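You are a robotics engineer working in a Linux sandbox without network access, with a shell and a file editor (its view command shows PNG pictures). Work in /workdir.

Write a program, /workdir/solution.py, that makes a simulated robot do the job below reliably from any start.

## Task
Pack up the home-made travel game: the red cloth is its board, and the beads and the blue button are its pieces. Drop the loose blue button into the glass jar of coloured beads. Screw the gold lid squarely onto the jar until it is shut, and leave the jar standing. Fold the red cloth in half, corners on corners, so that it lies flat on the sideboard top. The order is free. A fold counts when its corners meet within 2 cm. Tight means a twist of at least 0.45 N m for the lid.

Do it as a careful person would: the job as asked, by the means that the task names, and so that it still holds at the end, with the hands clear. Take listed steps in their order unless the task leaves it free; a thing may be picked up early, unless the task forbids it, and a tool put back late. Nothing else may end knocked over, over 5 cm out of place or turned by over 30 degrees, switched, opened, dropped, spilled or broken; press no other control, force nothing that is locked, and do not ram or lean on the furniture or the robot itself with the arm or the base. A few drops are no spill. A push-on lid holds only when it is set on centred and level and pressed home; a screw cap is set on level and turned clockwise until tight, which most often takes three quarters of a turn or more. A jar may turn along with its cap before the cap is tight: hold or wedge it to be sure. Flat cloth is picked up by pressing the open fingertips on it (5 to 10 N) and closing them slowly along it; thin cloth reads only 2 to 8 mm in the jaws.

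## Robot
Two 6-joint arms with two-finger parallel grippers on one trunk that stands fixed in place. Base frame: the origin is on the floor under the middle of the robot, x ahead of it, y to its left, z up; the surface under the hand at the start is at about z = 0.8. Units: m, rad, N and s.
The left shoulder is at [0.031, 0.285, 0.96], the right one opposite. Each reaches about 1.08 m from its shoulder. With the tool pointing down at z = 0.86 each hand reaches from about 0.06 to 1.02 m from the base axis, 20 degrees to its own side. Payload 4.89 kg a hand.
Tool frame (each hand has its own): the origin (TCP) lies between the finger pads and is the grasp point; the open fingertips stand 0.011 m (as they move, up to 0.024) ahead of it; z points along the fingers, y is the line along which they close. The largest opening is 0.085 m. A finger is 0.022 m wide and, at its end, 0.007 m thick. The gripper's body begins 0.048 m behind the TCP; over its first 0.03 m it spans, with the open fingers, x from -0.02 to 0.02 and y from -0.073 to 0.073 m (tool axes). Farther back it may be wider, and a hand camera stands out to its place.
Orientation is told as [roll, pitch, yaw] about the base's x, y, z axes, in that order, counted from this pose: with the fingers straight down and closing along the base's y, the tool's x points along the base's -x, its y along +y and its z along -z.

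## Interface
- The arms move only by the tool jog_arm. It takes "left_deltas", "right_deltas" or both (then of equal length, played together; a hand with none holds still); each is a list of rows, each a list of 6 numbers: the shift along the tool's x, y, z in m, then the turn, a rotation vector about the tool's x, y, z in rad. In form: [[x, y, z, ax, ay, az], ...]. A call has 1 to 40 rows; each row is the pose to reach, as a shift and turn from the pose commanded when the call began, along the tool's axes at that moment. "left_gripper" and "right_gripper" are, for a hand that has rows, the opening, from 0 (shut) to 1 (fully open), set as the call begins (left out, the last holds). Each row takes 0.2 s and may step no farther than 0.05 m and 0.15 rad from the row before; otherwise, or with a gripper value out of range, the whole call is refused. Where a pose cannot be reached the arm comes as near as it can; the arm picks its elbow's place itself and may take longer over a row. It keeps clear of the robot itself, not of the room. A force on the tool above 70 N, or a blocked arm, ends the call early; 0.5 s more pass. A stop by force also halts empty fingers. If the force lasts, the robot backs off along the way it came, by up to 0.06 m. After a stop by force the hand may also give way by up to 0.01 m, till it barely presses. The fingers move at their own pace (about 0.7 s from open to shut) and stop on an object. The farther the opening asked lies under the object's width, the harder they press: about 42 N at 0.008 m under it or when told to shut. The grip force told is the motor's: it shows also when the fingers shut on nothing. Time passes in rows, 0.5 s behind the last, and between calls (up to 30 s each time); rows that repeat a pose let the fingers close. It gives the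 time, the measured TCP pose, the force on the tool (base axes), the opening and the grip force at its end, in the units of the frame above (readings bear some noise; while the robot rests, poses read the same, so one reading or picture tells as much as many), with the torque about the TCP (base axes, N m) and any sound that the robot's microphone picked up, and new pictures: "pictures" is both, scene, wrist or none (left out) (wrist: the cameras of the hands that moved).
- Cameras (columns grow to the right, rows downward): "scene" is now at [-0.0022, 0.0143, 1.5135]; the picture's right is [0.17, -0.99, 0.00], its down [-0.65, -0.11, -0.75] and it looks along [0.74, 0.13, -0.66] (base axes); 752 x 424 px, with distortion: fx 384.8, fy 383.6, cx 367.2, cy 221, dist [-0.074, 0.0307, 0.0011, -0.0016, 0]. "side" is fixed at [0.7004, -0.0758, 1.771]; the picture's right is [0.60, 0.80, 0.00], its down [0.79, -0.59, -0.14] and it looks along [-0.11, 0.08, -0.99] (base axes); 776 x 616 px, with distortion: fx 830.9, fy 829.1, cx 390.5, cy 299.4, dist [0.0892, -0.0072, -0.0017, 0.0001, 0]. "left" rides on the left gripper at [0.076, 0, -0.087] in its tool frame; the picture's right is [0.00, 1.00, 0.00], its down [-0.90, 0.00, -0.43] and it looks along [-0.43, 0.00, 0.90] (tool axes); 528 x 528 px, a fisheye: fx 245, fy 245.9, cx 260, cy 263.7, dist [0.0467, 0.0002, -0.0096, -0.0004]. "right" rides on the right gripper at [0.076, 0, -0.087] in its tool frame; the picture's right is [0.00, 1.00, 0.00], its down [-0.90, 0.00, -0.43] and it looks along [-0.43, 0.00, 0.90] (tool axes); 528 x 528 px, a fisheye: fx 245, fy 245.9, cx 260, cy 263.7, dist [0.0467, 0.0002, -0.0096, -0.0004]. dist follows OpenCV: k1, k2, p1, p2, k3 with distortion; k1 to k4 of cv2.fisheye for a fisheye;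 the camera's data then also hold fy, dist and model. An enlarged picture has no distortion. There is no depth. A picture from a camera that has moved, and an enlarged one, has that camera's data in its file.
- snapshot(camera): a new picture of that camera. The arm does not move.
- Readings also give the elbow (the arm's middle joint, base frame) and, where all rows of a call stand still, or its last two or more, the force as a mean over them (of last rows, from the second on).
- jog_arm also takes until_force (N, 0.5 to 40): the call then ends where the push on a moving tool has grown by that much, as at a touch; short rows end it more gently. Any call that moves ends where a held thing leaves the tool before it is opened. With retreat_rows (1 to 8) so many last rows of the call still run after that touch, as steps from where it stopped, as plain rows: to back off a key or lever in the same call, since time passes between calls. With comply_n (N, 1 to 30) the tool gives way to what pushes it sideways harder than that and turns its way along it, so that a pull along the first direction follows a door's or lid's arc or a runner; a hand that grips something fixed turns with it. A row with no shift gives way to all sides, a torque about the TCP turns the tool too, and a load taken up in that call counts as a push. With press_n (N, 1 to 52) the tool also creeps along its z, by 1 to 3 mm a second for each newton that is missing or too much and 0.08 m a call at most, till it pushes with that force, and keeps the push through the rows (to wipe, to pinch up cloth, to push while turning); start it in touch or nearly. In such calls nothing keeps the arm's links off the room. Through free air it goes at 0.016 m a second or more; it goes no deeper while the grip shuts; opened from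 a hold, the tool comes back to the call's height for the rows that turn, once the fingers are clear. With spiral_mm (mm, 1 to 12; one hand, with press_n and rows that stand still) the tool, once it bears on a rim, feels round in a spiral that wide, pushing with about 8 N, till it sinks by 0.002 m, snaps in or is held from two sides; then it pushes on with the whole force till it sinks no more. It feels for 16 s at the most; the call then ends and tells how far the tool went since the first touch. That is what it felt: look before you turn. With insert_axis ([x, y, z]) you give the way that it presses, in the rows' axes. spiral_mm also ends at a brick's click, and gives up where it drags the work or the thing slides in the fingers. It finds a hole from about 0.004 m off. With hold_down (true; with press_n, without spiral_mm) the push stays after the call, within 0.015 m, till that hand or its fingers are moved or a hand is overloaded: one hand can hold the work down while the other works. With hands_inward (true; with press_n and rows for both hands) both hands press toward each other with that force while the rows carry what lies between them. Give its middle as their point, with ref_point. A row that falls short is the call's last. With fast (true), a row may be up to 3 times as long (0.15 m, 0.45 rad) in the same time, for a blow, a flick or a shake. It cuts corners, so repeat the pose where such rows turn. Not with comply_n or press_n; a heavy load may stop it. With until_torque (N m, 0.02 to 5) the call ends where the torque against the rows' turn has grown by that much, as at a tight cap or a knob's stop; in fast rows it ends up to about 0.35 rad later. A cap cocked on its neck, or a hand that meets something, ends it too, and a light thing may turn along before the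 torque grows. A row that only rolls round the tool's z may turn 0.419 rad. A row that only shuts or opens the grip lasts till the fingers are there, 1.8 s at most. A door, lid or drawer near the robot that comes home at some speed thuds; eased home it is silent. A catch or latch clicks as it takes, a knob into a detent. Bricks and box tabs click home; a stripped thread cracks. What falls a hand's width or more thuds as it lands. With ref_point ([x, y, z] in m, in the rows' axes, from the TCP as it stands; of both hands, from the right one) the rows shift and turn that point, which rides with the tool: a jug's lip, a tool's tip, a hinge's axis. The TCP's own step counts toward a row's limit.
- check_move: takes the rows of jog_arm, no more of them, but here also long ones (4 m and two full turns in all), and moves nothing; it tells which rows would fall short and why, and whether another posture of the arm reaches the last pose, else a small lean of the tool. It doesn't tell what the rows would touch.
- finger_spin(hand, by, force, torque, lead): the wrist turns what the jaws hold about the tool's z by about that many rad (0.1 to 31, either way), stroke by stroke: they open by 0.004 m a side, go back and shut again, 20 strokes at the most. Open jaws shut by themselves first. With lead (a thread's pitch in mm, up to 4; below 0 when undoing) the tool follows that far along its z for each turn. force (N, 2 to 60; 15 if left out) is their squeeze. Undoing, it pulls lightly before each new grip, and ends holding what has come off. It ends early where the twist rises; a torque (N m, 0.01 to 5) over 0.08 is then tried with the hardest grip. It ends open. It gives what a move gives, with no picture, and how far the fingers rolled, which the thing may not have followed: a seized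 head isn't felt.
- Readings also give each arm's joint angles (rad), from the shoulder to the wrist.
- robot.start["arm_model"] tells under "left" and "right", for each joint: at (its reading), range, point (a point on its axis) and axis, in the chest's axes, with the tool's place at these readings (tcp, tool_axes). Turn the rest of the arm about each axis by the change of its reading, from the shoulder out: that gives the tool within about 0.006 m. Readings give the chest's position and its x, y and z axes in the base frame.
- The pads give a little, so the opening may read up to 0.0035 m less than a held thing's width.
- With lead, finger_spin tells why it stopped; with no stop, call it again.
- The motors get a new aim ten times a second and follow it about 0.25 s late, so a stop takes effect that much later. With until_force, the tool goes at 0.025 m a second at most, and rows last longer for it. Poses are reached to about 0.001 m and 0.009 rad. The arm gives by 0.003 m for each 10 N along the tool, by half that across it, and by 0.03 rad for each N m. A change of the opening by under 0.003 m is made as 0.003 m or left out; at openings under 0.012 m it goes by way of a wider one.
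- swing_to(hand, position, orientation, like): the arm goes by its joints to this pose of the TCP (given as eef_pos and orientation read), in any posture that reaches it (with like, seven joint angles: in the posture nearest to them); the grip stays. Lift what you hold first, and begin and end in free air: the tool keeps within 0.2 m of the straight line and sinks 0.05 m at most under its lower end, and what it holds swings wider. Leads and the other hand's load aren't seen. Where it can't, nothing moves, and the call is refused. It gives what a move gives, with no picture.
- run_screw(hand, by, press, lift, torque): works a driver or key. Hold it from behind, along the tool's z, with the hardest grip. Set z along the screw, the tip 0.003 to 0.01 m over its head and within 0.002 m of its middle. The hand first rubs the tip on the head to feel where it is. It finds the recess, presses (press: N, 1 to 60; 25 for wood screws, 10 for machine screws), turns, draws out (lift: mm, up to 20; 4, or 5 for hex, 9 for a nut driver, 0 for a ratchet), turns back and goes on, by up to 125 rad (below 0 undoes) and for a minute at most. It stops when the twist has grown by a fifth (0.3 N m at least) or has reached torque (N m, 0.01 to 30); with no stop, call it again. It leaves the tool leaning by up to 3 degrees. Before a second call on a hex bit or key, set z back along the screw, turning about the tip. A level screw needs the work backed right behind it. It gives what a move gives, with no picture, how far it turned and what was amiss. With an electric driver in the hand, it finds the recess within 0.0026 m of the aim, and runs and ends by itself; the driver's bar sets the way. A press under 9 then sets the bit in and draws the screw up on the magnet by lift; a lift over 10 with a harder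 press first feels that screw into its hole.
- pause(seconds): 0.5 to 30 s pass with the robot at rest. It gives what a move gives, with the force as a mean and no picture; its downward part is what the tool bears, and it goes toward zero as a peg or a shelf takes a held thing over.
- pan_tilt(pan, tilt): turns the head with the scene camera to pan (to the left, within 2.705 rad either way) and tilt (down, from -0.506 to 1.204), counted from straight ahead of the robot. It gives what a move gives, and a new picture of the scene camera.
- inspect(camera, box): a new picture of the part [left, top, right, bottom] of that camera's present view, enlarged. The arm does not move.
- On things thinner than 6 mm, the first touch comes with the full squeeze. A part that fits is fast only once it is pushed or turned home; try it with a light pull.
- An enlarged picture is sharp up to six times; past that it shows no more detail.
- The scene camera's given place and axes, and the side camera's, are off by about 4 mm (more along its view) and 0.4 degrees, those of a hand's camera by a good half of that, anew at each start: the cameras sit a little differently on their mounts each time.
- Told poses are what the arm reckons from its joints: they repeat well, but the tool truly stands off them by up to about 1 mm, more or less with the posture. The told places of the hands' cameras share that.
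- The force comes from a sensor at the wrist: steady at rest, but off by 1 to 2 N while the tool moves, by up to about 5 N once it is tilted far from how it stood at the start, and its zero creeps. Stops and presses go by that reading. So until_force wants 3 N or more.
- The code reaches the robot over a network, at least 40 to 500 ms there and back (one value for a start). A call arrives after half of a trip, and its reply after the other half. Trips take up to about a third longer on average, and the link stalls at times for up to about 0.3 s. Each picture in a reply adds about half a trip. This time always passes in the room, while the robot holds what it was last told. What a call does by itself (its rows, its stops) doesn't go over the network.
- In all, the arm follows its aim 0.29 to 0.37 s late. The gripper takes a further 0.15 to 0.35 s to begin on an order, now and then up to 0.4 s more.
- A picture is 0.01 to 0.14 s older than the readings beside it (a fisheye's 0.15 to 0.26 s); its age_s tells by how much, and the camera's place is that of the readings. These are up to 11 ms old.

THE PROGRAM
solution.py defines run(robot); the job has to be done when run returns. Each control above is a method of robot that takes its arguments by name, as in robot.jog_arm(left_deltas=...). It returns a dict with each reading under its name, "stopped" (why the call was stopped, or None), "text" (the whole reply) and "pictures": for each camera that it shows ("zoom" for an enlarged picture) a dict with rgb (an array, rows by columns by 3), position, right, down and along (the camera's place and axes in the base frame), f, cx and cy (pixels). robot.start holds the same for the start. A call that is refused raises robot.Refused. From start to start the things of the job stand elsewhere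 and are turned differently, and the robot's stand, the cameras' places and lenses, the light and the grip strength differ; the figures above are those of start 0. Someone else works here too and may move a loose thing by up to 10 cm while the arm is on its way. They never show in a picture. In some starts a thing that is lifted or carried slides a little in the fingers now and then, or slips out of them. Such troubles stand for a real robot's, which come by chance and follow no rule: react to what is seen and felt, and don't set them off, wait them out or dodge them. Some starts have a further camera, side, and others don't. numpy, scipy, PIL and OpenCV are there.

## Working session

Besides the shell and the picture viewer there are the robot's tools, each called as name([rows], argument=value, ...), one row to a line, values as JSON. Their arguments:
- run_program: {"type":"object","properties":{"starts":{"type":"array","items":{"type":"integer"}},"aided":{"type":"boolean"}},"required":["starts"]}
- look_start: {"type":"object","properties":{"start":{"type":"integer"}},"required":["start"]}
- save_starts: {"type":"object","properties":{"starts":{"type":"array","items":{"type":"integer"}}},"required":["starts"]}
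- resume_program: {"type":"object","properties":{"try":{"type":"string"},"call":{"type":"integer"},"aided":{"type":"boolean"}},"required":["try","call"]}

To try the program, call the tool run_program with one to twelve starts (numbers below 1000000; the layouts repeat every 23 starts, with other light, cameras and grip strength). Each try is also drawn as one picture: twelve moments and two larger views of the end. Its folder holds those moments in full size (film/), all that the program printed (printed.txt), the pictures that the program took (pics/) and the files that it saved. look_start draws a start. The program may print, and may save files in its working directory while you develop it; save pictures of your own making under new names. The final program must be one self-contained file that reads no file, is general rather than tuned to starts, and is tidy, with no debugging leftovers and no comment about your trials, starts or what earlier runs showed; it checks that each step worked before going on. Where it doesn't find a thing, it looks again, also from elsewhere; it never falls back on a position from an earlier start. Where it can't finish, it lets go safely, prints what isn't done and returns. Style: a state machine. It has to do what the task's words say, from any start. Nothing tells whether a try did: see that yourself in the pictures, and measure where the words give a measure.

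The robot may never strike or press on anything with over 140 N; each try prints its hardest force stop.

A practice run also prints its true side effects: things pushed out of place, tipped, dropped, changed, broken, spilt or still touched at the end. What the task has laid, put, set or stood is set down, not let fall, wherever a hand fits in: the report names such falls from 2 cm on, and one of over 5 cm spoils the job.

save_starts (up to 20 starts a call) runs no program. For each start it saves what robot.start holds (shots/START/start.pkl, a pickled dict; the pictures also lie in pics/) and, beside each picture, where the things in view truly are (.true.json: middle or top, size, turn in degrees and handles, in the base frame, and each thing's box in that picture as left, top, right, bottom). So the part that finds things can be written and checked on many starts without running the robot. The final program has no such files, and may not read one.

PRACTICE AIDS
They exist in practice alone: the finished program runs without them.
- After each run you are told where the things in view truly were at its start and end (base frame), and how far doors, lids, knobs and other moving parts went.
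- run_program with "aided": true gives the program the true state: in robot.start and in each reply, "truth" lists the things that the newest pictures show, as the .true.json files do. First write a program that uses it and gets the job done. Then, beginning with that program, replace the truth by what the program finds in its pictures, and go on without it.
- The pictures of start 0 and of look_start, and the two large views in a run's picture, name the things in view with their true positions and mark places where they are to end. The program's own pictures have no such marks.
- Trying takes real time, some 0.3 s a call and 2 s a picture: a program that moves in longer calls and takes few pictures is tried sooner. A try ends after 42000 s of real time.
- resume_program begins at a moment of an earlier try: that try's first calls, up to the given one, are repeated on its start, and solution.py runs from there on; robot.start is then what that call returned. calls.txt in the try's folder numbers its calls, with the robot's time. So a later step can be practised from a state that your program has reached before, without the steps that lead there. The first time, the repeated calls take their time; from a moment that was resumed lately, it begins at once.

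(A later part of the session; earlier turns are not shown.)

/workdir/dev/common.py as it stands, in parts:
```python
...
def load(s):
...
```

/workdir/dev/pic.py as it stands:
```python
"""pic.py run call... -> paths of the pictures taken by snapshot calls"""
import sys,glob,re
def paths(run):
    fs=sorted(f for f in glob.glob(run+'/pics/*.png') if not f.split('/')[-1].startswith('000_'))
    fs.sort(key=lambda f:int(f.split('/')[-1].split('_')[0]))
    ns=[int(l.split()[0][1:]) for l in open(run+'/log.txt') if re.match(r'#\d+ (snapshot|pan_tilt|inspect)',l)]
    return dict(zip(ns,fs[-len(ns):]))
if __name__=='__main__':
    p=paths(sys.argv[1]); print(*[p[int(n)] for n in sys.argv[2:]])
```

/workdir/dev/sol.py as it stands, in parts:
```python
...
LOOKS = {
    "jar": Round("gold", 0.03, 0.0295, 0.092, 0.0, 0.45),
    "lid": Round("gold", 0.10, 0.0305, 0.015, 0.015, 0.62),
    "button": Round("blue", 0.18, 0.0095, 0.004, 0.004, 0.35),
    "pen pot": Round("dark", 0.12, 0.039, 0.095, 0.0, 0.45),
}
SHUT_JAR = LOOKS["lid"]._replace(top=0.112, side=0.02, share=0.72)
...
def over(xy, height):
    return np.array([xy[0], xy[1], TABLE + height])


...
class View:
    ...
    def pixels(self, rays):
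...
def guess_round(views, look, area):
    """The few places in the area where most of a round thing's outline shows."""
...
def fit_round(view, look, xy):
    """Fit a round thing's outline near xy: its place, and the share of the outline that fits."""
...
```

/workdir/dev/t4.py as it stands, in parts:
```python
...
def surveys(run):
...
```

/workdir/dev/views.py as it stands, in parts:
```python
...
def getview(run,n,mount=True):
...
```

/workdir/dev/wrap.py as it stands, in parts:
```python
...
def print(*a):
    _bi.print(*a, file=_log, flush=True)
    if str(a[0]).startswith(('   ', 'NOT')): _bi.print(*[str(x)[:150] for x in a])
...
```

```bash
cd /workdir; sed -n 1,400p src/c_job.py
```

```text
# ---------------------------------------------------------------- planning

AMPLE, TIGHT = 0.02, 0.008      # clearances: more is no better, less will not do
PINCH = 0.019                   # the opening with which the cloth is pinched
CREEP = 0.011                   # how far the cloth slides toward its far edge as that is lifted
LIP = 0.018                     # how much of the pinched edge is left standing up, to be smoothed out
BENDS = 0.014                   # the length of cloth that goes into the fold and the pinched edge
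LID_SEATED = 0.1208             # the TCP's height over the table when the held lid is on the thread


def around(xy, reach):
    return xy - reach, xy + reach


def roomiest(options, clearance):
    """Of some (cost, option), the one with the most clearance for its cost; None if all are too tight."""
    best, best_score = None, -np.inf
    for cost, option in sorted(options, key=lambda pair: pair[0]):
        if AMPLE - cost <= best_score:
            break
        clear = min(AMPLE, clearance(option))
        if clear >= TIGHT and clear - cost > best_score:
            best, best_score = option, clear - cost
    return best


def best_grip(grip, places, solids, hands=tuple(SIDE)):
    """The (hand, twist, pitch) with which a thing can be gripped at all of some places, or None."""
    outline = hand_outline(grip.opening)
    options = [(0.0015 * (rank + abs(turn)) + 0.01 * max(np.linalg.norm(places - shoulder(hand)[:2], axis=1)),
                (hand, bearing(hand, places[0]) + turn, pitch))
               for hand, (rank, pitch), turn in product(hands, enumerate(grip.pitches), np.linspace(-2.6, 2.6, 21))]

    def clearance(option):
        poses = [pose for xy in places for pose in way_in(grip_pose(grip, xy, *option[1:]))]
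        return room(option[0], poses, outline, solids)

    return roomiest(options, clearance)


def low_way(hand, start, goal, floor, outline, solids):
    """Poses from start to goal that stay as near the height `floor` as things allow, or None."""
    ends = [room(hand, [pose], outline, solids) - 0.001 for pose in (start, goal)]
    first, last = (pose.raised(floor - pose.tcp[2]) for pose in (start, goal))
    sideways = unit(np.cross(UP, last.tcp - first.tcp))
    best, least = None, np.inf
    bends = product([(0.1,), (0.5,), (0.9,), (0.1, 0.9)], (-0.03, 0.03, -0.06, 0.06, -0.12, 0.12))
    for shares, swerve in [((), 0), *bends]:
        knots = [first, *(first.toward(last, share).shifted(swerve * sideways) for share in shares), last]
        poses = [a.toward(b, part) for a, b in zip(knots, knots[1:])
                 for part in np.linspace(0, 1, 2 + int(np.linalg.norm(b.tcp - a.tcp) / 0.018))[:-1]] + [last]
        gone = np.r_[0, np.cumsum(np.linalg.norm(np.diff([pose.tcp for pose in poses], axis=0), axis=1))]
        if 0.01 * gone[-1] >= least:
            continue
        needs = np.minimum(0.012, np.minimum(ends[0] + gone / 4, ends[1] + (gone[-1] - gone) / 4))
        lifts = [next((lift for lift in np.arange(0, 0.2, 0.01)
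                       if room(hand, [pose.raised(lift)], outline, solids) >= need), np.inf)
                 for pose, need in zip(poses, needs)]
        cost = 0.018 * sum(lifts) + 0.01 * gone[-1]
        if cost < least:
            least = cost
            best = [pose.raised(max(lifts[max(i - 1, 0):i + 2])) for i, pose in enumerate(poses)] + [goal]
    return best


def pressing_pose(xy, height, twist, pitch, toward):
    """The leaning pose in which the lowest edge of the shut fingertips lies on a point."""
    pose = Pose(np.zeros(3), twist).pitched(pitch, toward)
    tips = np.array(list(product((-0.011, 0.011), (-0.007, 0.007), [tip_reach(0)]))) @ pose.axes.T
    return pose._replace(tcp=over(xy, height) - tips[tips[:, 2] < tips[:, 2].min() + 0.001].mean(0))


def best_pull(grip, xy, solids):
    """The (hand, pose, shift) that slides a flat thing just far enough to be gripped, or None."""
    shut, options = hand_outline(0), []
    leans = [(0.35, 0), (0.6, 0), (0.8, 0), *product((0.6, 0.9), (-1.6, -1.05, 1.05, 1.6))]
    for away in np.linspace(-1.5, 1.5, 7):
        distance = next((distance + 0.012 for distance in np.arange(0.02, 0.21, 0.02)
                         if best_grip(grip, [xy - distance * heading(away)], solids)), None)
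        if distance is None:
            continue
        for hand, askew, (pitch, spin), short in product(SIDE, (0, -0.25, 0.25), leans, (0.002, 0.006)):
            pose = pressing_pose(xy - short * heading(away), grip.top, away + spin, pitch, away + askew)
            awkward = pitch + abs(away) + abs(askew) + abs(spin) + 20 * distance
            options.append((0.001 * awkward + 1.2 * short + 0.01 * np.linalg.norm(pose.tcp - shoulder(hand)),
                            (hand, pose, -distance * heading(away))))

    def clearance(option):
        hand, pose, pull = option
        track = np.array([over(xy + share * pull, 0) for share in np.linspace(0.25, 1, 7)])
        poses = way_in(pose) + [pose.shifted(share * pull) for share in (0.15, 0.3, 0.6)] + way_in(pose.shifted(pull))
        return min(room(hand, poses, shut, solids), gap(track, solids) - grip.radius) + 0.007

    return roomiest(options, clearance)


def holding_way(xy):
    """The holder's poses from the cruising height to the jar."""
    hold = holding_pose(xy)
    beside = hold.shifted(-0.08 * hold.axes[:2, 2]).raised(0.01)
    return [beside.raised(CRUISE - beside.tcp[2]), beside, beside.toward(hold, 0.5), hold]


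def holder_solids(xy):
    """The room that the holder's fingers, camera, body and wrist take at the jar."""
    back = -unit(holding_pose(xy).axes[:2, 2])
    return [Solid(xy + distance * back, (0, 0), radius, top) for distance, radius, top in
            ((0.06, 0.08, 0.08), (0.087, 0.024, 0.16), (0.16, 0.05, 0.13), (0.25, 0.1, 0.16))]


def mouth_pose(hand, xy):
    """The pose with the shut fingertips just over the open jar's mouth."""
    twist = bearing(hand, xy)
    return Pose(over(xy, 0.122), twist).pitched(0.25, twist).backed(tip_reach(0))


def tipping_way(xy):
    """The holder's poses that take the lid between two corners of the pads and swing it up and past its rim."""
    twist, way = holding_pose(xy).twist, []
    for height, pitch in ((0.0085, 0.85), (0.042, 0.85), (0.042, -1.2), (0.037, -1.2)):
        pose = Pose(over(xy, height), twist).pitched(pitch, twist)
        way.append(pose._replace(tcp=pose.tcp - pose.axes @ [0.007, 0, tip_reach(0.061) - 0.004]))
    return way


def turning_pose(xy, height):
    """The turner's pose over the jar, wound back for a long clockwise turn."""
    return Pose(over(xy, height), bearing(TURNER, xy) + 2.2)


def corner_pose(cloth, hand, corner, inset, height):
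    """The pose, camera outward, with the shut fingertips over the cloth's side, `inset` along it from a corner."""
    twist = np.arctan2(*cloth.along[::-1]) - SIDE[hand] * np.pi / 2
    xy = corner + inset * cloth.along - 0.013 * cloth.outward(hand)
    return Pose(over(xy, height), twist).pitched(0.05, twist).backed(tip_reach(0))


def fold_way(cloth, hand):
    """An arch of poses from the pinch at a far corner to the near corner.

    The arch is high, since a shallow pull drags the cloth. On the way down the hand turns over
    with the cloth, so that the pinched edge comes to lie unrolled.
    """
    start = corner_pose(cloth, hand, cloth.far[hand], -0.012, 0.004)
    end = corner_pose(cloth, hand, cloth.near[hand], LIP + CREEP, 0.014)
    rise, axis = 0.42 * np.linalg.norm(end.tcp - start.tcp), np.cross([*cloth.along, 0], UP)
    way = []
    for angle in np.linspace(0, np.pi, 17):
        tips = start.toward(end, (1 - np.cos(angle)) / 2).backed(-tip_reach(0)).raised(rise * np.sin(angle))
        lean = tips.lean + np.interp(angle, [np.pi / 2, 2.3], [0, 0.9]) * axis
        way.append(tips._replace(lean=lean).backed(tip_reach(0)))
    return way


# ---------------------------------------------------------------- the job

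JAR_OUT = "the jar stands where it can be held"
BUTTON_IN = "the button is in the jar"
LID_SHUT = "the lid is screwed shut"
FOLDED = "the cloth is folded"
JAR_BACK = "the jar stands in its own place"
TRIES = 6


class Load(NamedTuple):
    """What a hand carries, the pose in which it was gripped and where it stood."""
    hand: str
    name: str
    pose: Pose
    xy: np.ndarray


class Job:
    """The state machine. A state is a method that gives the next one; a Setback leads to recover."""

    def __init__(self, robot):
        self.arms = Arms(robot)
        self.cloth = None
        self.places = {}            # of the round things that stand on the top
        self.fixtures = {}          # solids for the wall, the press and the drawer box
        self.jar_home = None
        self.load = None
        self.jar_held = False
        self.lid_on = False
        self.lid_upturned = False
        self.lid_turn = 0.0
        self.goal = None
        self.done = set()
        self.setbacks = []

    def run(self):
        state = self.find_board
        while state:
            print(f"{self.arms.reading['t']:.0f} s: {state.__name__}")
            try:
                state = state()
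            except Setback as setback:
                print("   ", setback)
                self.setbacks.append(self.goal)
                state = self.recover if self.setbacks.count(self.goal) <= TRIES else self.finish

    # ------------------------------------------------------------ shared steps

    def look_of(self, name):
        return SHUT_JAR if name == "jar" and self.lid_on else LOOKS[name]

    def solids(self, but=None):
        solids = [solid for group in self.fixtures.values() for solid in group]
        for name in self.places.keys() - {but}:
            size = GRIPS.get(name) or LOOKS[name]._replace(radius=0.041, top=0.099)
            solids.append(Solid(self.places[name], (0, 0), size.radius, size.top))
        if self.jar_held:
            solids += holder_solids(self.places["jar"])
        if FOLDED in self.done:
            corners = [*self.cloth.near.values(), *self.cloth.far.values()]
            solids.append(Solid(self.cloth.middle, np.ptp(corners, axis=0) / 2, 0, 0.015))
        return solids

    def place_of(self, name):
        if name not in self.places:
            raise Setback(f"the {name} has not been found")
        return self.places[name]

    def sight(self, view, name):
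        """Update a thing's place from a view; tells whether the view shows it."""
        look, expected = self.look_of(name), self.places[name]
        xy, fit = fit_round(view, look, expected)
        if np.linalg.norm(xy - expected) < 0.003:
            fit += 0.2                              # glare or shade may hide a part of the outline
        if fit < 0.7:
            others = [fit_round(view, look, guess) for guess in guess_round([view], look, around(expected, 0.14))]
            xy, fit = max([(xy, fit), *others], key=lambda pair: pair[1])
        if fit >= 0.55:
            self.places[name] = xy
        return fit >= 0.55

    def confirm(self, hand, name, within=0.008):
        """Look with a hand: the thing has to be where it is thought to be. Gives its exact place."""
        expected, view = self.place_of(name), self.arms.look(hand)
        if name not in [thing for thing in self.places if self.sight(view, thing)]:
            raise Setback(f"the {name} is not to be seen where it was")
        off = np.linalg.norm(self.places[name] - expected)
        if off > within:
            raise Setback(f"the {name} is {100 * off:.1f} cm from where it was")
        return self.places[name]

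    def make_way_for(self, hand):
        if not self.jar_held:
            self.arms.park(OTHER[hand])

    def holds(self, hand, name):
        least, most = GRIPS[name].widths
        return least < self.arms.width(hand) < most

    def pick(self, name, choice):
        """Close in on a thing, looking at it on the way, and grip it."""
        if choice is None:
            raise Setback(f"there is no room to grip the {name}")
        (hand, twist, pitch), arms, grip = choice, self.arms, GRIPS[name]
        self.make_way_for(hand)
        arms.travel({hand: grip_pose(grip, self.places[name], twist, pitch).backed(0.1)}, grip.opening)
        higher = grip.on_cloth * (self.cloth.distance(self.places[name]) < grip.radius + 0.01)
        for distance in (0.04, 0.004 if name == "button" else 0.0):
            pose = grip_pose(grip, self.confirm(hand, name), twist, pitch).raised(higher)
            arms.move({hand: [pose.backed(distance)]}, step=0.01, rest=1, until_force=8)
        if name == "button":
            arms.lower_to_touch(hand, 0.012)
            arms.move({hand: [arms.pose(hand).raised(grip.tips)]})
        arms.stay([hand], opening=0)
        if not self.holds(hand, name):
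            raise Setback(f"the jaws read {1000 * arms.width(hand):.1f} mm, which is not the {name}")
        self.load = Load(hand, name, arms.pose(hand), self.places.pop(name))

    def carry(self, goal):
        """Carry the load to a pose, no higher over the top than need be."""
        (hand, name, gripped, xy), arms = self.load, self.arms
        outline = np.vstack([hand_outline(arms.width(hand)),
                             (standing_outline(GRIPS[name], xy) - gripped.tcp) @ gripped.axes])
        way = low_way(hand, arms.pose(hand), goal, gripped.tcp[2] + CARRYING, outline, self.solids())
        if way is None:
            raise Setback(f"there is no clear way for the {name}")
        arms.move({hand: way}, step=0.02, rest=1)
        if not self.holds(hand, name):
            raise Setback(f"the {name} has left the fingers")

    def put(self, xy):
        """Set the load down at a place, turned as it was, and see that it stands there."""
        (hand, name, gripped, origin), arms = self.load, self.arms
        self.carry(gripped.shifted(xy - origin).raised(CARRYING))
        if not arms.lower_to_touch(hand, CARRYING + 0.02):
            raise Setback(f"the {name} does not come to rest")
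        self.load, self.places[name] = None, xy
        arms.stay([hand], opening=GRIPS[name].opening)
        arms.move({hand: [arms.pose(hand).backed(0.06)]}, step=0.02, rest=1)
        self.confirm(hand, name, within=0.03)

    def release_jar(self):
        way = holding_way(self.places["jar"])
        self.arms.stay([HOLDER], opening=WIDE)
        self.jar_held = False
        self.arms.move({HOLDER: way[1::-1]}, step=0.025)

    # ------------------------------------------------------------ states: looking and choosing

    def find_board(self):
        """Find the cloth, around which the game lies."""
        arms, area = self.arms, (np.array([0.3, -0.7]), np.array([1.1, 0.7]))
        self.cloth = find_cloth([View(arms.robot.start["pictures"]["scene"])], area, 0.004)
        for pan in (0.0, 0.5, -0.5):
            if self.cloth is None:
                arms.park(*SIDE)
                picture = arms.robot.pan_tilt(pan=pan, tilt=0.8)["pictures"]["scene"]
                self.cloth = find_cloth([View(picture)], area, 0.004)
        if self.cloth is None:
            print("    the red cloth is not to be seen")
        return self.survey if self.cloth else self.finish

    def survey(self):
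        """Look the top over with both hands, from other places after each setback."""
        arms, middle = self.arms, self.cloth.middle
        stand = middle + (0.05 * self.cloth.along if FOLDED in self.done else 0)
        stand = stand + 0.03 * (heading(2.4 * len(self.setbacks)) - heading(0))
        by_hand = []
        for ahead, left, twist in ((-0.04, 0.14, 0.0), (0.06, 0.1, 1.4), (0.13, 0.07, 0.0), (0.06, 0.1, -1.4)):
            arms.travel({hand: Pose(over(stand + [ahead, left + 0.17 * (side - 1)], 0.27), side * twist).pitched(0.2, 0)
                         for hand, side in SIDE.items()}, WIDE)
            by_hand += [(hand, arms.look(hand)) for hand in SIDE]
        views = [view for _, view in by_hand]
        area = stand + [-0.21, -0.55], stand + [0.38, 0.5]
        self.note_round_things(views, area)
        if self.goal is None:
            errors = mount_errors(by_hand, {LOOKS[name]: xy for name, xy in self.places.items()})
            arms.mounts = {hand: arms.mounts[hand] + errors[hand] for hand in SIDE}
            self.note_round_things([view.remount(arms.mounts[hand]) for hand, view in by_hand], area)
        for _ in range(2):
            if self.goal == LID_SHUT and ("jar" if self.lid_on else "lid") not in self.places:
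                self.lid_on = not self.lid_on       # it may have fallen onto the jar, or off it
                self.note_round_things(views, area)
        self.note_fixtures(views, area)
        self.cloth = find_cloth(views, around(middle, 0.28), 0.002) or self.cloth
        unseen = {*LOOKS, "box", "press", "wall"} - {*self.places, *self.fixtures}
        if unseen and self.goal is None and len(self.setbacks) < 2:
            raise Setback(f"not seen yet: {', '.join(sorted(unseen))}")
        return self.choose

    def note_round_things(self, views, area):
        away = {"button": BUTTON_IN in self.done, "lid": self.lid_on}
        found = {name: find_round(views, self.look_of(name), area) for name in LOOKS if not away.get(name)}
        self.places = {name: xy for name, xy in self.places.items() if name not in GRIPS}
        self.places.update({name: xy for name, xy in found.items() if xy is not None})

    def note_fixtures(self, views, area):
        box, control = find_drawer_box(views, area), find_control_box(views, area)
        edge = find_back_edge(views, (area[0] + [0.3, 0.3], area[1] + [0.1, -0.2]))
        if box is not None:
            knobs = [Solid(box + [-0.075, y], (0, 0), 0.007, 0.093, 0.017) for y in (-0.051, 0.051)]
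            self.fixtures.setdefault("box", [Solid(box, np.divide(DRAWER_BOX[:2], 2), 0, DRAWER_BOX[2]), *knobs])
        if control is not None:
            self.fixtures.setdefault("press", [Solid(control, (0.085, 0.07), 0.008, CONTROL_BOX[2]),
                                               Solid(control + [0.07, 0.24], (0.17, 0.16), 0, 0.135),
                                               Solid(control + [0.14, 0.236], (0.05, 0.152), 0, 0.29),
                                               Solid(control + [0.035, 0.236], (0.06, 0.152), 0, 0.39)])
        if edge is not None:
            self.fixtures.setdefault("wall", [Solid(np.array([edge + 0.53, 0]), (0.5, 2), 0, 2)])

    def choose(self):
        """Go on with the first part of the job that is neither done nor given up."""
        for goal, state in ((JAR_OUT, self.bring_jar), (BUTTON_IN, self.pick_button), (LID_SHUT, self.bring_lid),
                            (FOLDED, self.pinch_cloth), (JAR_BACK, self.return_jar)):
            possible = goal in (JAR_OUT, FOLDED) or JAR_OUT in self.done
            if possible and goal not in self.done and self.setbacks.count(goal) < TRIES:
                self.goal = goal
                return state
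        return self.finish

    def achieved(self):
        self.done.add(self.goal)
        return self.choose

    # ------------------------------------------------------------ states: jar

    def bring_jar(self):
        """Stand the jar beside the cloth, with room for both hands and for the fold."""
        cloth, grip, jar, solids = self.cloth, GRIPS["jar"], self.place_of("jar"), self.solids(but="jar")
        small = [solid for solid in solids if solid.top < 0.03]

        def clearance(xy):
            outline, standing = standing_outline(grip, xy), [Solid(xy, (0, 0), grip.radius, grip.top)]
            return min(gap(outline, solids) - 0.02, gap(outline, small) - 0.03,
                       room(HOLDER, holding_way(xy), hand_outline(WIDE), solids),
                       room(TURNER, way_in(turning_pose(xy, LID_SEATED)), hand_outline(WIDE), solids),
                       *(room(hand, fold_way(cloth, hand), hand_outline(PINCH), standing) for hand in SIDE))

        spot = roomiest([(0.03 * (abs(ahead + 0.04) + aside) + 0.003 * (hand == HOLDER),
                          cloth.middle + ahead * cloth.along + aside * cloth.outward(hand))
                         for hand, ahead, aside in product(SIDE, np.arange(-0.12, 0.13, 0.02), (0.17, 0.19, 0.23))],
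                        clearance)
        if spot is None:
            raise Setback("there is no free spot for the jar")
        self.pick("jar", best_grip(grip, [jar, spot], solids))
```

```bash
cd /workdir; sed -n 401,760p src/c_job.py
```

```text
        if self.jar_home is None:
            self.jar_home = self.load.xy
        self.put(spot)
        return self.achieved()

    def return_jar(self):
        """Stand the jar where it stood, a little to the free side if that is a cramped place."""
        grip, jar, solids = GRIPS["jar"], self.place_of("jar"), self.solids(but="jar")
        spot = roomiest([(distance / 2, self.jar_home + distance * heading(angle))
                         for distance, angle in product((0, 0.01, 0.02), np.arange(8) * np.pi / 4)],
                        lambda xy: gap(standing_outline(grip, xy), solids) / 2 + 0.002)
        if spot is None:
            raise Setback("the jar's place is taken")
        self.pick("jar", best_grip(grip, [spot, jar], solids))
        self.put(spot)
        if np.linalg.norm(self.places["jar"] - self.jar_home) > 0.03:
            raise Setback("the jar stands beside its place")
        return self.achieved()

    # ------------------------------------------------------------ states: button

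    def pick_button(self):
        if "button" not in self.places or np.linalg.norm(self.places["button"] - self.place_of("jar")) < 0.04:
            self.places.pop("button", None)
            return self.check_button
        choice = best_grip(GRIPS["button"], [self.places["button"]], self.solids(but="button"))
        if choice is None:
            return self.draw_button_out
        self.pick("button", choice)
        return self.drop_button

    def draw_button_out(self):
        """Slide the button out of a cramped place, under the tips of the leaning fingers."""
        arms, button = self.arms, self.places["button"]
        choice = best_pull(GRIPS["button"], button, self.solids(but="button"))
        if choice is None:
            raise Setback("the button lies where the hands can't get at it")
        hand, pose, pull = choice
        self.make_way_for(hand)
        arms.travel({hand: pose.backed(0.1)}, 0)
        pose = pose.shifted(self.confirm(hand, "button") - button)
        arms.move({hand: [pose.raised(0.005)]}, step=0.01, until_force=6)
        arms.lower_to_touch(hand, 0.012, force=3)
        pressed = arms.pose(hand).raised(-0.001)
        arms.move({hand: [pressed, pressed.shifted(pull), pressed.shifted(pull).raised(0.02)]}, step=0.008)
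        self.places["button"] = button = button + pull
        twist = bearing(hand, button)
        arms.travel({hand: Pose(over(button, CRUISE - TABLE), twist).pitched(0.3, twist)})
        self.confirm(hand, "button", within=0.08)
        return self.pick_button

    def drop_button(self):
        """Let the button go just inside the jar's mouth."""
        arms, hand = self.arms, self.load.hand
        mouth = mouth_pose(hand, self.place_of("jar"))
        self.carry(mouth.raised(0.025).shifted(0.02 * heading(mouth.twist)))
        mouth = mouth_pose(hand, self.confirm(hand, "jar"))
        arms.move({hand: [mouth]}, step=0.02)
        if arms.lower_to_touch(hand, 0.018) or not self.holds(hand, "button"):
            raise Setback("the button did not get into the jar's mouth")
        self.load = None
        arms.stay([hand], rows=3, opening=0.027)
        arms.move({hand: [mouth.raised(0.025)]}, step=0.02)
        return self.check_button

    def check_button(self):
        """Peer into the jar from one side after the other: the button has to lie on the beads."""
        arms, jar = self.arms, self.place_of("jar")
        hand = min(SIDE, key=lambda hand: np.linalg.norm(arms.pose(hand).tcp[:2] - jar))
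        mouth = mouth_pose(hand, jar).raised(0.025)
        self.make_way_for(hand)
        for twist in mouth.twist + np.array([1.6, 0, -1.6]):
            arms.move({hand: [mouth._replace(twist=twist).shifted(0.06 * heading(twist))]}, opening=0.027, rest=1)
            blue, seen = arms.look(hand).sample("blue", plane(around(jar, 0.034), 0, 0.001, 0.042))
            print('DBG blue', np.sum(seen & (blue > 0.17)))
            if np.sum(seen & (blue > 0.17)) >= 30:
                return self.achieved()
        raise Setback("the button is not to be seen in the jar")

    # ------------------------------------------------------------ states: lid

    def upright_lid_grip(self, xy):
        solids = self.solids(but="lid") + holder_solids(self.place_of("jar"))
        return best_grip(GRIPS["lid"]._replace(pitches=(0.0,)), [xy], solids, [TURNER])

    def room_for_lid(self, xy):
        """Whether the lid could be taken at a place in the way that it has to be taken next."""
        if self.cloth.distance(xy) < 0.045:
            return False
        if not self.lid_upturned:
            return self.upright_lid_grip(xy) is not None
        first, *_, last = tipping_way(xy)
        poses = [first.backed(0.08), *way_in(first), first.toward(last, 0.5), *way_in(last)]
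        return room(HOLDER, poses, hand_outline(WIDE), self.solids(but="lid")) >= TIGHT

    def bring_lid(self):
        """Where there is no room for the grip that the lid needs next, lay it where there is."""
        if self.lid_on:
            return self.hold_jar
        cloth, grip, lid, solids = self.cloth, GRIPS["lid"], self.place_of("lid"), self.solids(but="lid")
        if not self.room_for_lid(lid):
            spots = [cloth.middle + ahead * cloth.along + aside * cloth.outward("left")
                     for ahead, aside in product(np.arange(-0.08, 0.2, 0.02), np.arange(-0.14, 0.19, 0.04))]
            spot = roomiest([(0.02 * np.linalg.norm(xy - lid), xy) for xy in spots],
                            lambda xy: self.room_for_lid(xy) * (gap(standing_outline(grip, xy), solids) - 0.02))
            if spot is None:
                raise Setback("there is no free spot for the lid")
            self.pick("lid", best_grip(grip, [lid, spot], solids))
            self.put(spot)
        return self.turn_lid_over if self.lid_upturned else self.hold_jar

    def turn_lid_over(self):
        """Stand the upturned lid on its rim, leaning so far that it settles the right way up."""
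        arms = self.arms
        self.make_way_for(HOLDER)
        arms.travel({HOLDER: tipping_way(self.places["lid"])[0].backed(0.08)}, WIDE)
        way = tipping_way(self.confirm(HOLDER, "lid"))
        arms.move({HOLDER: way[:1]}, step=0.01, until_force=8)
        arms.stay([HOLDER], opening=0)
        if not self.holds(HOLDER, "lid"):
            raise Setback("the fingers have missed the lid")
        arms.move({HOLDER: way[1:]}, step=0.01)
        arms.lower_to_touch(HOLDER, 0.012, force=3)
        arms.stay([HOLDER], rows=5, opening=WIDE)
        self.lid_upturned = False
        return self.survey

    def hold_jar(self):
        """Grip the jar's body from the side, while the turner's camera watches from above."""
        arms, jar = self.arms, self.place_of("jar")
        way = holding_way(jar)
        if room(HOLDER, way, hand_outline(WIDE), self.solids(but="jar")) < TIGHT / 2:
            self.done.discard(JAR_OUT)
            raise Setback("there is no room to hold the jar where it stands")
        self.make_way_for(HOLDER)
        arms.travel({HOLDER: way[0]}, WIDE)
        arms.move({HOLDER: [way[1].raised(0.03)]})
        arms.move({HOLDER: [way[1]]}, step=0.01, until_force=8)
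        arms.travel({TURNER: turning_pose(jar, 0.17)}, WIDE)
        arms.move({HOLDER: holding_way(self.confirm(TURNER, "jar"))[1:]}, step=0.01, until_force=6)
        self.jar_held = True
        arms.stay([HOLDER], opening=0)
        if not 0.066 < arms.width(HOLDER) < 0.075:
            raise Setback("the holder has not got the jar")
        self.confirm(TURNER, "jar")
        return self.screw_lid if self.lid_on else self.pick_lid

    def pick_lid(self):
        self.pick("lid", self.upright_lid_grip(self.place_of("lid")))
        return self.seat_lid

    def lid_proud(self):
        """How far the held lid is over its seat, going by the hand's height."""
        return self.arms.pose(TURNER).tcp[2] - TABLE - LID_SEATED

    def lid_overhang(self, height):
        """How far the lid is seen to be off the place at a height over its seat."""
        look = SHUT_JAR._replace(top=LID_SEATED - 0.0065 + height)
        return overhang(self.arms.look(TURNER), look, self.places["jar"])

    def seat_lid(self):
        """Centre the lid over the mouth and let it feel its way onto the thread."""
        arms = self.arms
        self.carry(turning_pose(self.places["jar"], LID_SEATED + 0.028))
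        if abs(self.lid_overhang(0.028)) > 0.004:
            raise Setback("the lid has slid in the fingers")
        arms.lower_to_touch(TURNER, 0.033, force=3)
        for feeling in ({"press_n": 4}, {"press_n": 8, "spiral_mm": 6}):
            if 0.0015 < self.lid_proud() < 0.012:
                arms.stay([TURNER], rows=5, **feeling)
        self.lid_upturned = 0.006 < self.lid_proud() < 0.012
        if self.lid_upturned:
            raise Setback("the lid rests on the rim as if it were upside down")
        if not self.holds(TURNER, "lid") or abs(self.lid_proud()) > 0.003 or abs(self.lid_overhang(0)) > 0.0035:
            raise Setback("the lid has not sunk onto the thread")
        self.load, self.lid_on = None, True
        return self.screw_lid

    def screw_lid(self):
        """Turn the lid clockwise, with a fresh grip for each stroke, until it is snug."""
        arms, jar = self.arms, self.places["jar"]
        height, snug = LID_SEATED, False
        for _ in range(4):
            start = turning_pose(jar, height)
            arms.stay([TURNER], opening=0.07)
            arms.follow({TURNER: [start.raised(arms.pose(TURNER).tcp[2] - start.tcp[2])]})
            arms.move({TURNER: [start]}, step=0.005, until_force=6)
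            arms.stay([TURNER], opening=0)
            for _ in range(5):
                if not self.holds(TURNER, "lid"):
                    raise Setback("the turner has not got the lid")
                snug = snug or arms.jog({TURNER: np.outer([1, 2, 3, 4, 5, 6, 7, 8, 8], [0, 0, 0, 0, 0, 0.1])},
                                        press_n=6, until_torque=0.25)
            self.lid_turn += start.twist - arms.pose(TURNER).twist
            if snug:
                return self.tighten_lid if self.lid_turn > 2.0 else self.free_lid
            height = arms.pose(TURNER).tcp[2] - TABLE
        raise Setback("the lid does not get snug")

    def free_lid(self):
        """A lid that binds this early is cocked: turn it back until it lies loose on the neck."""
        pose = self.arms.pose(TURNER)
        self.arms.follow({TURNER: [pose._replace(twist=pose.twist + self.lid_turn + 0.4)]})
        self.lid_turn = 0.0
        raise Setback("the lid was not square on the thread")

    def tighten_lid(self):
        """Turn on in small steps until the lid is well past tight, then let go and look at it."""
        arms = self.arms
        for _ in range(30):
            arms.jog({TURNER: [[0, 0, 0, 0, 0, 0.025]] * 2})
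            if arms.twisting(TURNER) > 0.65:
                break
        print(f"    {arms.twisting(TURNER):.2f} N m after {self.lid_turn / 2 / np.pi:.2f} turns")
        if arms.twisting(TURNER) < 0.55:
            raise Setback("the lid is not tight")
        arms.stay([TURNER], opening=0.07)
        arms.move({TURNER: [arms.pose(TURNER).raised(0.06)]}, step=0.02, rest=1)
        self.confirm(TURNER, "jar")
        arms.park(TURNER)
        self.release_jar()
        return self.achieved()

    # ------------------------------------------------------------ states: cloth

    def see_cloth(self):
        cloth = find_cloth([self.arms.look(hand) for hand in SIDE], around(self.cloth.middle, 0.25))
        if cloth is None:
            raise Setback("the cloth is not to be seen")
        return cloth

    def check_spread(self):
        cloth = self.cloth
        if min(map(cloth.length, SIDE)) * cloth.width < 0.8 * np.prod(CLOTH):
            raise Setback("the cloth does not lie open")
        if min(room(hand, fold_way(cloth, hand), hand_outline(PINCH), self.solids()) for hand in SIDE) <= 0:
            self.done.discard(JAR_OUT)
            raise Setback("there is no room for the fold")

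    def pinching(self):
        return [hand for hand in SIDE if SHUT < self.arms.width(hand) < 0.009]

    def pinch_cloth(self):
        """Pinch up the two far corners."""
        arms = self.arms
        self.check_spread()
        arms.travel({hand: fold_way(self.cloth, hand)[6].raised(0.02) for hand in SIDE}, PINCH)
        self.cloth = cloth = self.see_cloth()
        print('DBG cloth', cloth)
        self.check_spread()
        for deeper in (0.0, 0.005, 0.01):
            empty = [hand for hand in SIDE if hand not in self.pinching()]
            poses = {hand: fold_way(cloth, hand)[0].shifted(-deeper * cloth.along) for hand in empty}
            arms.move({hand: [pose.raised(0.015)] for hand, pose in poses.items()}, opening=PINCH)
            arms.move({hand: [pose.raised(0.003)] for hand, pose in poses.items()})
            arms.stay(empty, rows=5, press_n=8)
            arms.stay(empty, opening=0, press_n=8)
            if len(self.pinching()) == 2:
                return self.fold_cloth
        raise Setback("a corner of the cloth does not come up")

    def fold_cloth(self):
        """Carry the far corners over, and lay them on the near ones where those are seen to lie."""
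        arms, cloth = self.arms, self.cloth
        ways = {hand: fold_way(cloth, hand) for hand in SIDE}
        self.carry_corners(ways, slice(1, 4))
        self.carry_corners(ways, slice(4, 9))
        near = self.see_cloth().near
        print('DBG near', near)
        self.cloth = Cloth(near, {hand: cloth.far[hand] + near[hand] - cloth.near[hand] for hand in SIDE})
        for hand, way in ways.items():
            change = near[hand] - cloth.near[hand] - CREEP * cloth.along
            way[9:] = [pose.shifted(min(1, step / 4) * change) for step, pose in enumerate(way[9:], 1)]
        self.carry_corners(ways, slice(9, None))
        arms.move({hand: [way[-1].raised(0.004)] for hand, way in ways.items()}, opening=0.025, rest=3)
        arms.move({hand: [way[-1].raised(0.008).backed(0.04)] for hand, way in ways.items()}, step=0.01)
        return self.smooth_corners

    def carry_corners(self, ways, stretch):
        """Take the corners along a stretch of their ways. If one is lost, the other is laid back."""
        arms = self.arms
        if arms.follow({hand: way[stretch] for hand, way in ways.items()}, rest=1) or len(self.pinching()) < 2:
            reached = np.argmin([np.linalg.norm(pose.tcp - arms.pose("left").tcp) for pose in ways["left"]])
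            arms.follow({hand: way[reached::-1] for hand, way in ways.items()})
            raise Setback("a corner of the cloth has left the fingers")

    def smooth_corners(self):
        """Stroke the upper corners outward with the shut fingertips, and press them flat."""
        arms, cloth = self.arms, self.cloth
        for end in (LIP - 0.009, LIP - 0.021):
            arms.move({hand: [corner_pose(cloth, hand, cloth.near[hand], end + inset, height)
                              for inset, height in ((0.029, 0.03), (0.022, 0.012), (0, 0.005))]
                       for hand in SIDE}, step=0.01, rest=1, opening=0)
            arms.stay(SIDE, rows=10, press_n=6)
            arms.move({hand: [arms.pose(hand).raised(0.03)] for hand in SIDE})
        return self.check_fold

    def check_fold(self):
        """Corners that miss each other show as an outline that is longer or wider than half the cloth."""
        spread = self.cloth
        self.arms.move({hand: [fold_way(spread, hand)[8].shifted(-0.06 * spread.along)] for hand in SIDE}, rest=1)
        self.cloth = cloth = self.see_cloth()
        print('DBG folded', cloth, [np.linalg.norm(cloth.far[h] - cloth.near[h]) for h in SIDE])
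        miss = max(cloth.width - spread.width,
                   *(abs(2 * cloth.length(hand) + BENDS - spread.length(hand)) for hand in SIDE))
        if miss > 0.018:
            raise Setback(f"the corners miss each other by about {100 * miss:.1f} cm")
        return self.achieved()

    # ------------------------------------------------------------ states: setbacks and the end

    def let_go(self):
        """Set down what is carried, open both hands and draw them clear, whatever else fails."""
        for step in (self.put_load_back, self.lower_load, self.open_and_rise):
            try:
                step()
            except Setback as setback:
                print("   ", setback)

    def put_load_back(self):
        if self.load and self.holds(self.load.hand, self.load.name):
            self.put(self.load.xy)

    def lower_load(self):
        load, self.load = self.load, None
        if load and self.holds(load.hand, load.name):
            self.arms.lower_to_touch(load.hand, self.arms.pose(load.hand).tcp[2] - load.pose.tcp[2] + 0.005)

    def open_and_rise(self):
        arms = self.arms
        for hand in [TURNER] if self.jar_held else SIDE:
            if SHUT < arms.width(hand) < WIDE - 0.003:
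                arms.stay([hand], opening=arms.width(hand) + 0.012)
            if arms.pose(hand).tcp[2] < CRUISE - 0.005:
                arms.follow({hand: [arms.pose(hand).overhead()]}, step=0.02)
        if self.jar_held:
            arms.park(TURNER)
            self.release_jar()

    def recover(self):
        self.let_go()
        return self.survey if self.cloth else self.find_board

    def finish(self):
        self.let_go()
        try:
            self.arms.park(*SIDE)
        except Setback as setback:
            print("   ", setback)
        for goal in (BUTTON_IN, LID_SHUT, FOLDED, JAR_BACK):
            print("done:" if goal in self.done else "NOT done:", goal)


def run(robot):
    Job(robot).run()
```

```bash
cd /workdir/dev; python3 - <<'E'
from views import *
run='034_start120'
ns=[2,3,5,6,8,9,11,12]
V=[getview(run,n) for n in ns]
T={}
for v in V: T.update(v.truth or {})
print(T)
c=np.mean(T['red patch'][0],0)[:2]
area=(c+[-0.21,-0.55],c+[0.38,0.5])
print(guess_round(V,LOOKS['jar'],area))
j=np.array(T['bead jar'][0][:2])
ims=[]
for n,v in zip(ns,V):
    print(n,v.hand,v.eye.round(3),fit_round(v,LOOKS['jar'],j))
    col,row,ins=v.pixels(over(j,0.1)-v.eye)
    im=v.picture['rgb'][...,::-1].copy(); cv2.circle(im,(int(col),int(row)),40,(0,0,255),1); ims.append(im)
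cv2.imwrite('m.png',cv2.resize(np.vstack([np.hstack(ims[0::2]),np.hstack(ims[1::2])]),None,fx=0.8,fy=0.8,interpolation=cv2.INTER_AREA))
E
```

```text
{'button': ([0.83, -0.186, 0.802], 0), 'bead jar': ([1.002, 0.183, 0.854], 0), 'red patch': ([[0.589, -0.096, 0.8], [0.839, -0.114, 0.8], [0.851, 0.056, 0.8], [0.601, 0.074, 0.8]], 0.801), 'lid': ([0.92, 0.13, 0.807], 0)}
[[1.002 0.184]]
2 left [0.592 0.125 1.141] (array([1.00064759, 0.18233485]), np.float64(0.48333333333333334))
3 right [ 0.592 -0.214  1.14 ] (array([1.002, 0.183]), np.float64(0.0))
5 left [0.754 0.011 1.154] (array([1.00144723, 0.18353611]), np.float64(0.23333333333333334))
6 right [ 0.753 -0.178  1.153] (array([1.002, 0.183]), np.float64(0.0))
8 left [0.762 0.054 1.14 ] (array([1.0040671 , 0.18321043]), np.float64(0.26666666666666666))
9 right [ 0.761 -0.284  1.139] (array([0.99783512, 0.18201236]), np.float64(0.31666666666666665))
11 left [0.754 0.162 1.154] (array([1.00313219, 0.18218581]), np.float64(0.95))
12 right [ 0.754 -0.33   1.152] (array([1.002, 0.183]), np.float64(0.0))
```

View /workdir/dev/m.png

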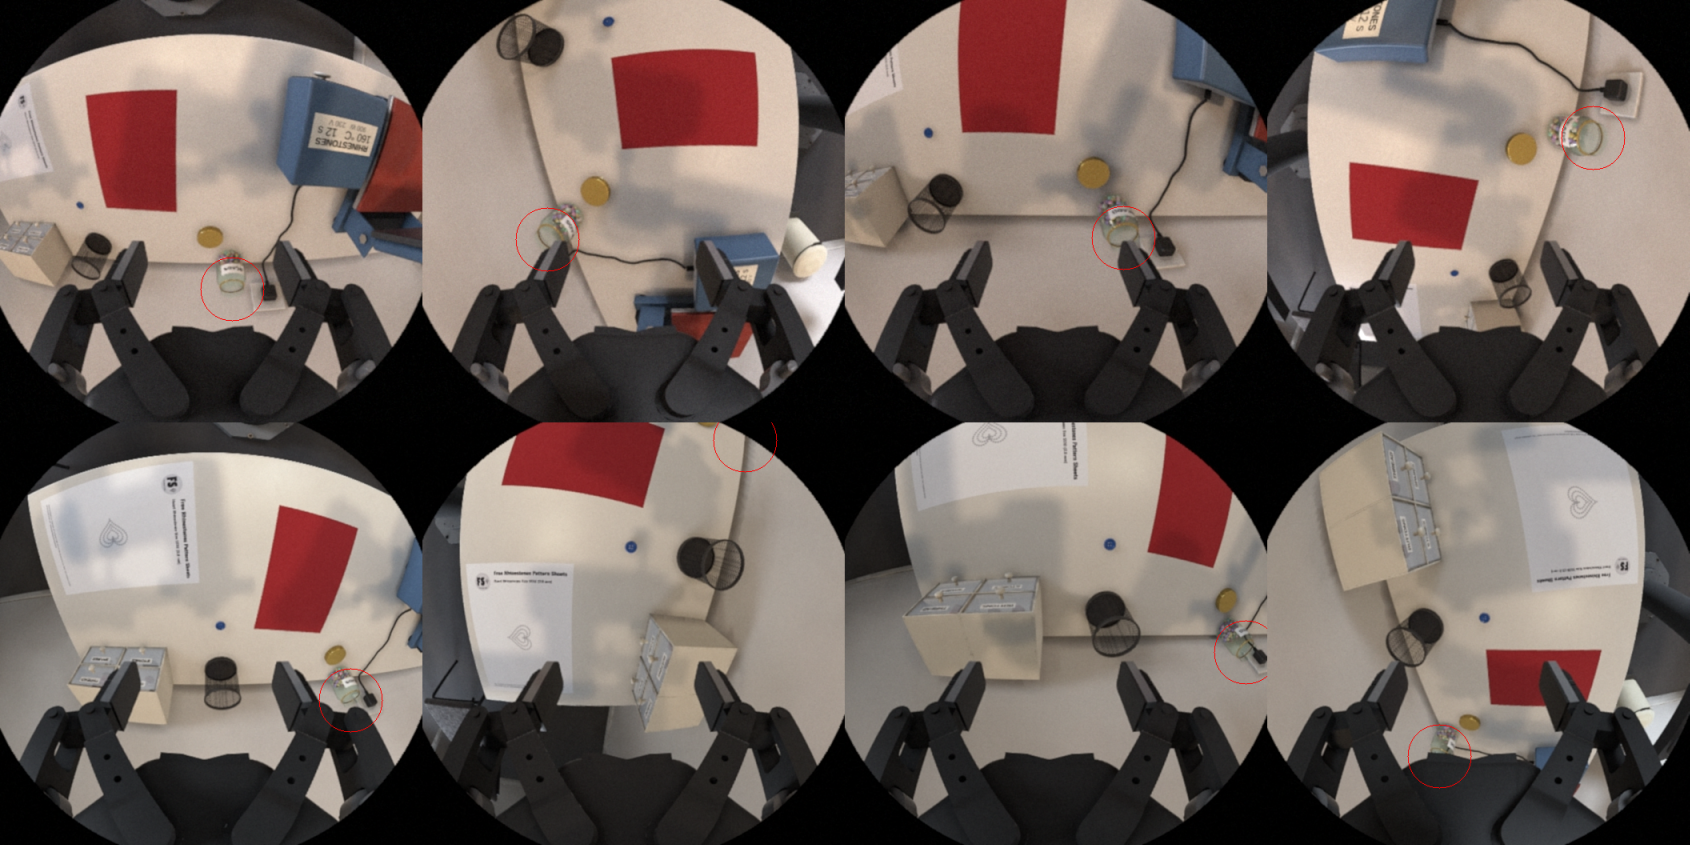

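```bash
cd /workdir/dev; cat t4.py | head -20; cat > t6.py <<'E'
from t4 import *
def one(run):
    res=[]; c=None
    for i,ns in enumerate(surveys(run)):
        V=[getview(run,n) for n in ns]; T={}
        for v in V: T.update(v.truth or {})
        if 'bead jar' not in T or 'lid' not in T: continue
        if c is None: c=np.mean(T['red patch'][0],0)[:2]
        area=(c+[-0.21,-0.55],c+[0.38,0.5])
        true={'jar':T['bead jar'][0],'lid':T['lid'][0],'button':T.get('button',[[0,0,1]])[0],'pen pot':[*(c+[.24,-.16]),0]}
        on=true['lid'][2]>0.89
        for name,look,there in (('jar',LOOKS['jar'],not on),('jar',SHUT_JAR,on),('lid',LOOKS['lid'],not on),('button',LOOKS['button'],true['button'][2]<0.81),('pen pot',LOOKS['pen pot'],True)):
            got=False
            for g in guess_round(V,look,area):
                F=sorted([f for xy,f in (fit_round(v,look,g) for v in V) if np.linalg.norm(xy-g)<0.01]+[0,0,0],reverse=True)
                ok=there and np.linalg.norm(g-true[name][:2])<0.008; got|=ok
                res.append((run,ns[0],name+str(look.top),ok,F,g-c))
            if there and not got: res.append((run,ns[0],name+str(look.top),True,[0,0,0],true[name][:2]-c))
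    return res
if __name__=='__main__':
    from multiprocessing import Pool
    runs=[r.split('/')[-1] for a in sys.argv[1:] for r in sorted(glob.glob('/workdir/runs/'+a+'_*'))]
    R=sum(Pool(2).map(one,runs),[]); pickle.dump(R,open('/tmp/cands.pkl','wb'))
E
time OMP_NUM_THREADS=1 python3 t6.py "02[247]" 034; python3 - <<'E'
import pickle,numpy as np
R=pickle.load(open('/tmp/cands.pkl','rb'))
for k in sorted({r[2] for r in R}):
    T=sorted([r for r in R if r[2]==k and r[3]],key=lambda r:sum(r[4][:2])); F=sorted([r for r in R if r[2]==k and not r[3]],key=lambda r:-sum(r[4][:2]))
    print(k,len(T),len(F))
    for r in T[:6]: print('  T',r[0],r[1],np.round(r[4][:4],2),r[5].round(3))
    for r in F[:5]: print('  F',r[0],r[1],np.round(r[4][:4],2),r[5].round(3))
    if F: print('  F max single',max(r[4][0] for r in F))
E
```

```text
from views import *
import sol,sys
np.set_printoptions(precision=3,suppress=True,linewidth=200)
def surveys(run):
    out=[];cur=None
    for l in open(f'/workdir/runs/{run}/log.txt'):
        if re.match(r'\d+ s: ',l):
            if cur and len(cur)==8: out.append(cur)
            cur=[] if 'survey' in l else None
        m=re.match(r'#(\d+) snapshot',l)
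        if m and cur is not None: cur.append(int(m.group(1)))
    return out
def scores(views, look, area):
    step = 0.002
    margin = int((look.radius + 0.008) / step) + 1
    def at(grid, radius, angle=0.0):
        i, j = margin + np.rint(radius * heading(angle) / step).astype(int)
        return grid[i:i + grid.shape[0] - 2 * margin, j:j + grid.shape[1] - 2 * margin]
    points = plane(area, margin, step, look.top); per=[]
    for view in views:
button0.004 83 290
  T 022_start10 2 [1. 1. 1. 1.] [ 0.158 -0.144]
  T 022_start14 2 [1. 1. 1. 1.] [ 0.052 -0.31 ]
  T 022_start14 33 [1. 1. 1. 1.] [ 0.094 -0.354]
  T 022_start14 57 [1. 1. 1. 1.] [ 0.102 -0.132]
  T 022_start22 2 [1. 1. 1. 1.] [ 0.084 -0.352]
  T 022_start3 2 [1.   1.   0.95 0.65] [ 0.256 -0.086]
  F 024_start2 384 [0.98 0.9  0.53 0.22] [-0.03   0.176]
  F 034_start107 71 [1.   0.88 0.22 0.  ] [-0.01   0.184]
  F 024_start4 92 [0.93 0.92 0.23 0.  ] [-0.052  0.192]
  F 024_start11 51 [0.92 0.87 0.3  0.  ] [-0.052  0.192]
  F 024_start4 188 [0.88 0.87 0.03 0.  ] [-0.05   0.188]
  F max single 1.0
jar0.092 108 4
  T 034_start120 86 [1.   0.27 0.15 0.  ] [0.286 0.204]
  T 034_start120 26 [0.98 0.3  0.15 0.  ] [0.284 0.204]
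  T 034_start120 50 [1.   0.42 0.13 0.13] [0.284 0.204]
  T 034_start120 2 [0.95 0.48 0.3  0.27] [0.282 0.204]
  T 034_start120 14 [0.97 0.52 0.32 0.25] [0.28  0.204]
  T 034_start120 62 [0.97 0.53 0.2  0.  ] [0.288 0.204]
  F 024_start1 188 [0.85 0.57 0.25 0.23] [-0.032  0.17 ]
  F 027_start109 2 [0.12 0.   0.   0.  ] [-0.13   0.458]
  F 027_start109 114 [0.12 0.   0.   0.  ] [-0.144  0.458]
  F 027_start106 2 [0.08 0.   0.   0.  ] [-0.128  0.458]
  F max single 0.85
jar0.112 18 3
  T 024_start11 227 [0.87 0.68 0.58 0.58] [-0.03   0.178]
  T 024_start11 182 [0.88 0.68 0.57 0.5 ] [-0.028  0.174]
  T 024_start11 263 [0.85 0.77 0.72 0.53] [-0.028  0.17 ]
  T 024_start11 146 [0.87 0.77 0.57 0.53] [-0.028  0.168]
  T 024_start11 239 [0.93 0.78 0.75 0.63] [-0.03   0.176]
  T 024_start11 275 [0.87 0.85 0.75 0.73] [-0.028  0.176]
  F 027_start108 2 [0.62 0.58 0.38 0.15] [0.136 0.04 ]
  F 034_start107 2 [0.65 0.28 0.18 0.18] [0.16  0.042]
  F 027_start107 2 [0.67 0.23 0.17 0.17] [0.16  0.042]
  F max single 0.6666666666666666
lid0.015 108 0
  T 024_start1 97 [0.92 0.88 0.88 0.83] [0.2 0.3]
  T 024_start4 92 [0.95 0.85 0.83 0.63] [0.188 0.306]
  T 024_start7 450 [0.95 0.85 0.78 0.77] [0.122 0.156]
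  T 024_start4 146 [1.   0.98 0.98 0.98] [0.162 0.15 ]
  T 024_start7 24 [1.   0.98 0.97 0.85] [0.2  0.15]
  T 027_start100 2 [1.   0.98 0.98 0.97] [0.198 0.148]
pen pot0.095 126 249
  T 024_start11 275 [0.87 0.6  0.58 0.53] [ 0.242 -0.158]
  T 034_start120 50 [0.85 0.62 0.57 0.55] [ 0.242 -0.16 ]
  T 022_start6 68 [0.8  0.7  0.62 0.6 ] [ 0.242 -0.16 ]
  T 024_start0 211 [0.87 0.63 0.58 0.58] [ 0.242 -0.16 ]
  T 024_start7 98 [0.88 0.62 0.57 0.55] [ 0.242 -0.158]
  T 027_start104 33 [0.78 0.72 0.53 0.5 ] [ 0.24  -0.158]
  F 024_start2 270 [0.37 0.15 0.   0.  ] [0.098 0.44 ]
  F 027_start107 68 [0.33 0.15 0.03 0.  ] [0.1   0.436]
  F 024_start11 99 [0.33 0.13 0.   0.  ] [0.098 0.442]
  F 027_start105 2 [0.32 0.15 0.   0.  ] [0.098 0.436]
  F 034_start120 38 [0.32 0.13 0.03 0.  ] [0.098 0.436]
  F max single 0.36666666666666664
real	2m5.171s
user	3m40.113s
sys	0m12.123s
```

```bash
cd /workdir/dev; python3 - <<'E'
import pickle,numpy as np,collections
R=pickle.load(open('/tmp/cands.pkl','rb'))
F=[r for r in R if r[2].startswith('button') and not r[3] and r[4][0]>0.75]
print(len(F))
for r in F[:40]: print(r[0],r[1],np.round(r[4][:3],2),r[5].round(3))
E
```

```text
18
022_start6 68 [0.82 0.65 0.55] [-0.04   0.192]
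024_start1 97 [0.88 0.53 0.32] [-0.032  0.186]
024_start11 51 [0.92 0.87 0.3 ] [-0.052  0.192]
024_start2 144 [0.95 0.2  0.15] [-0.034  0.166]
024_start2 228 [0.93 0.43 0.4 ] [-0.038  0.174]
024_start2 331 [0.77 0.07 0.  ] [-0.016  0.172]
024_start2 362 [0.87 0.57 0.35] [-0.024  0.174]
024_start2 384 [0.98 0.9  0.53] [-0.03   0.176]
024_start4 92 [0.93 0.92 0.23] [-0.052  0.192]
024_start4 146 [0.92 0.77 0.33] [-0.046  0.188]
024_start4 188 [0.88 0.87 0.03] [-0.05   0.188]
024_start4 314 [0.85 0.83 0.2 ] [-0.05  0.19]
027_start102 125 [1.   0.65 0.6 ] [-0.036  0.156]
027_start102 153 [0.98 0.5  0.42] [-0.034  0.16 ]
027_start109 114 [0.93 0.58 0.48] [-0.02   0.184]
034_start107 71 [1.   0.88 0.22] [-0.01   0.184]
034_start113 88 [0.88 0.52 0.43] [-0.03   0.172]
034_start117 67 [0.85 0.53 0.03] [-0.012  0.196]
```

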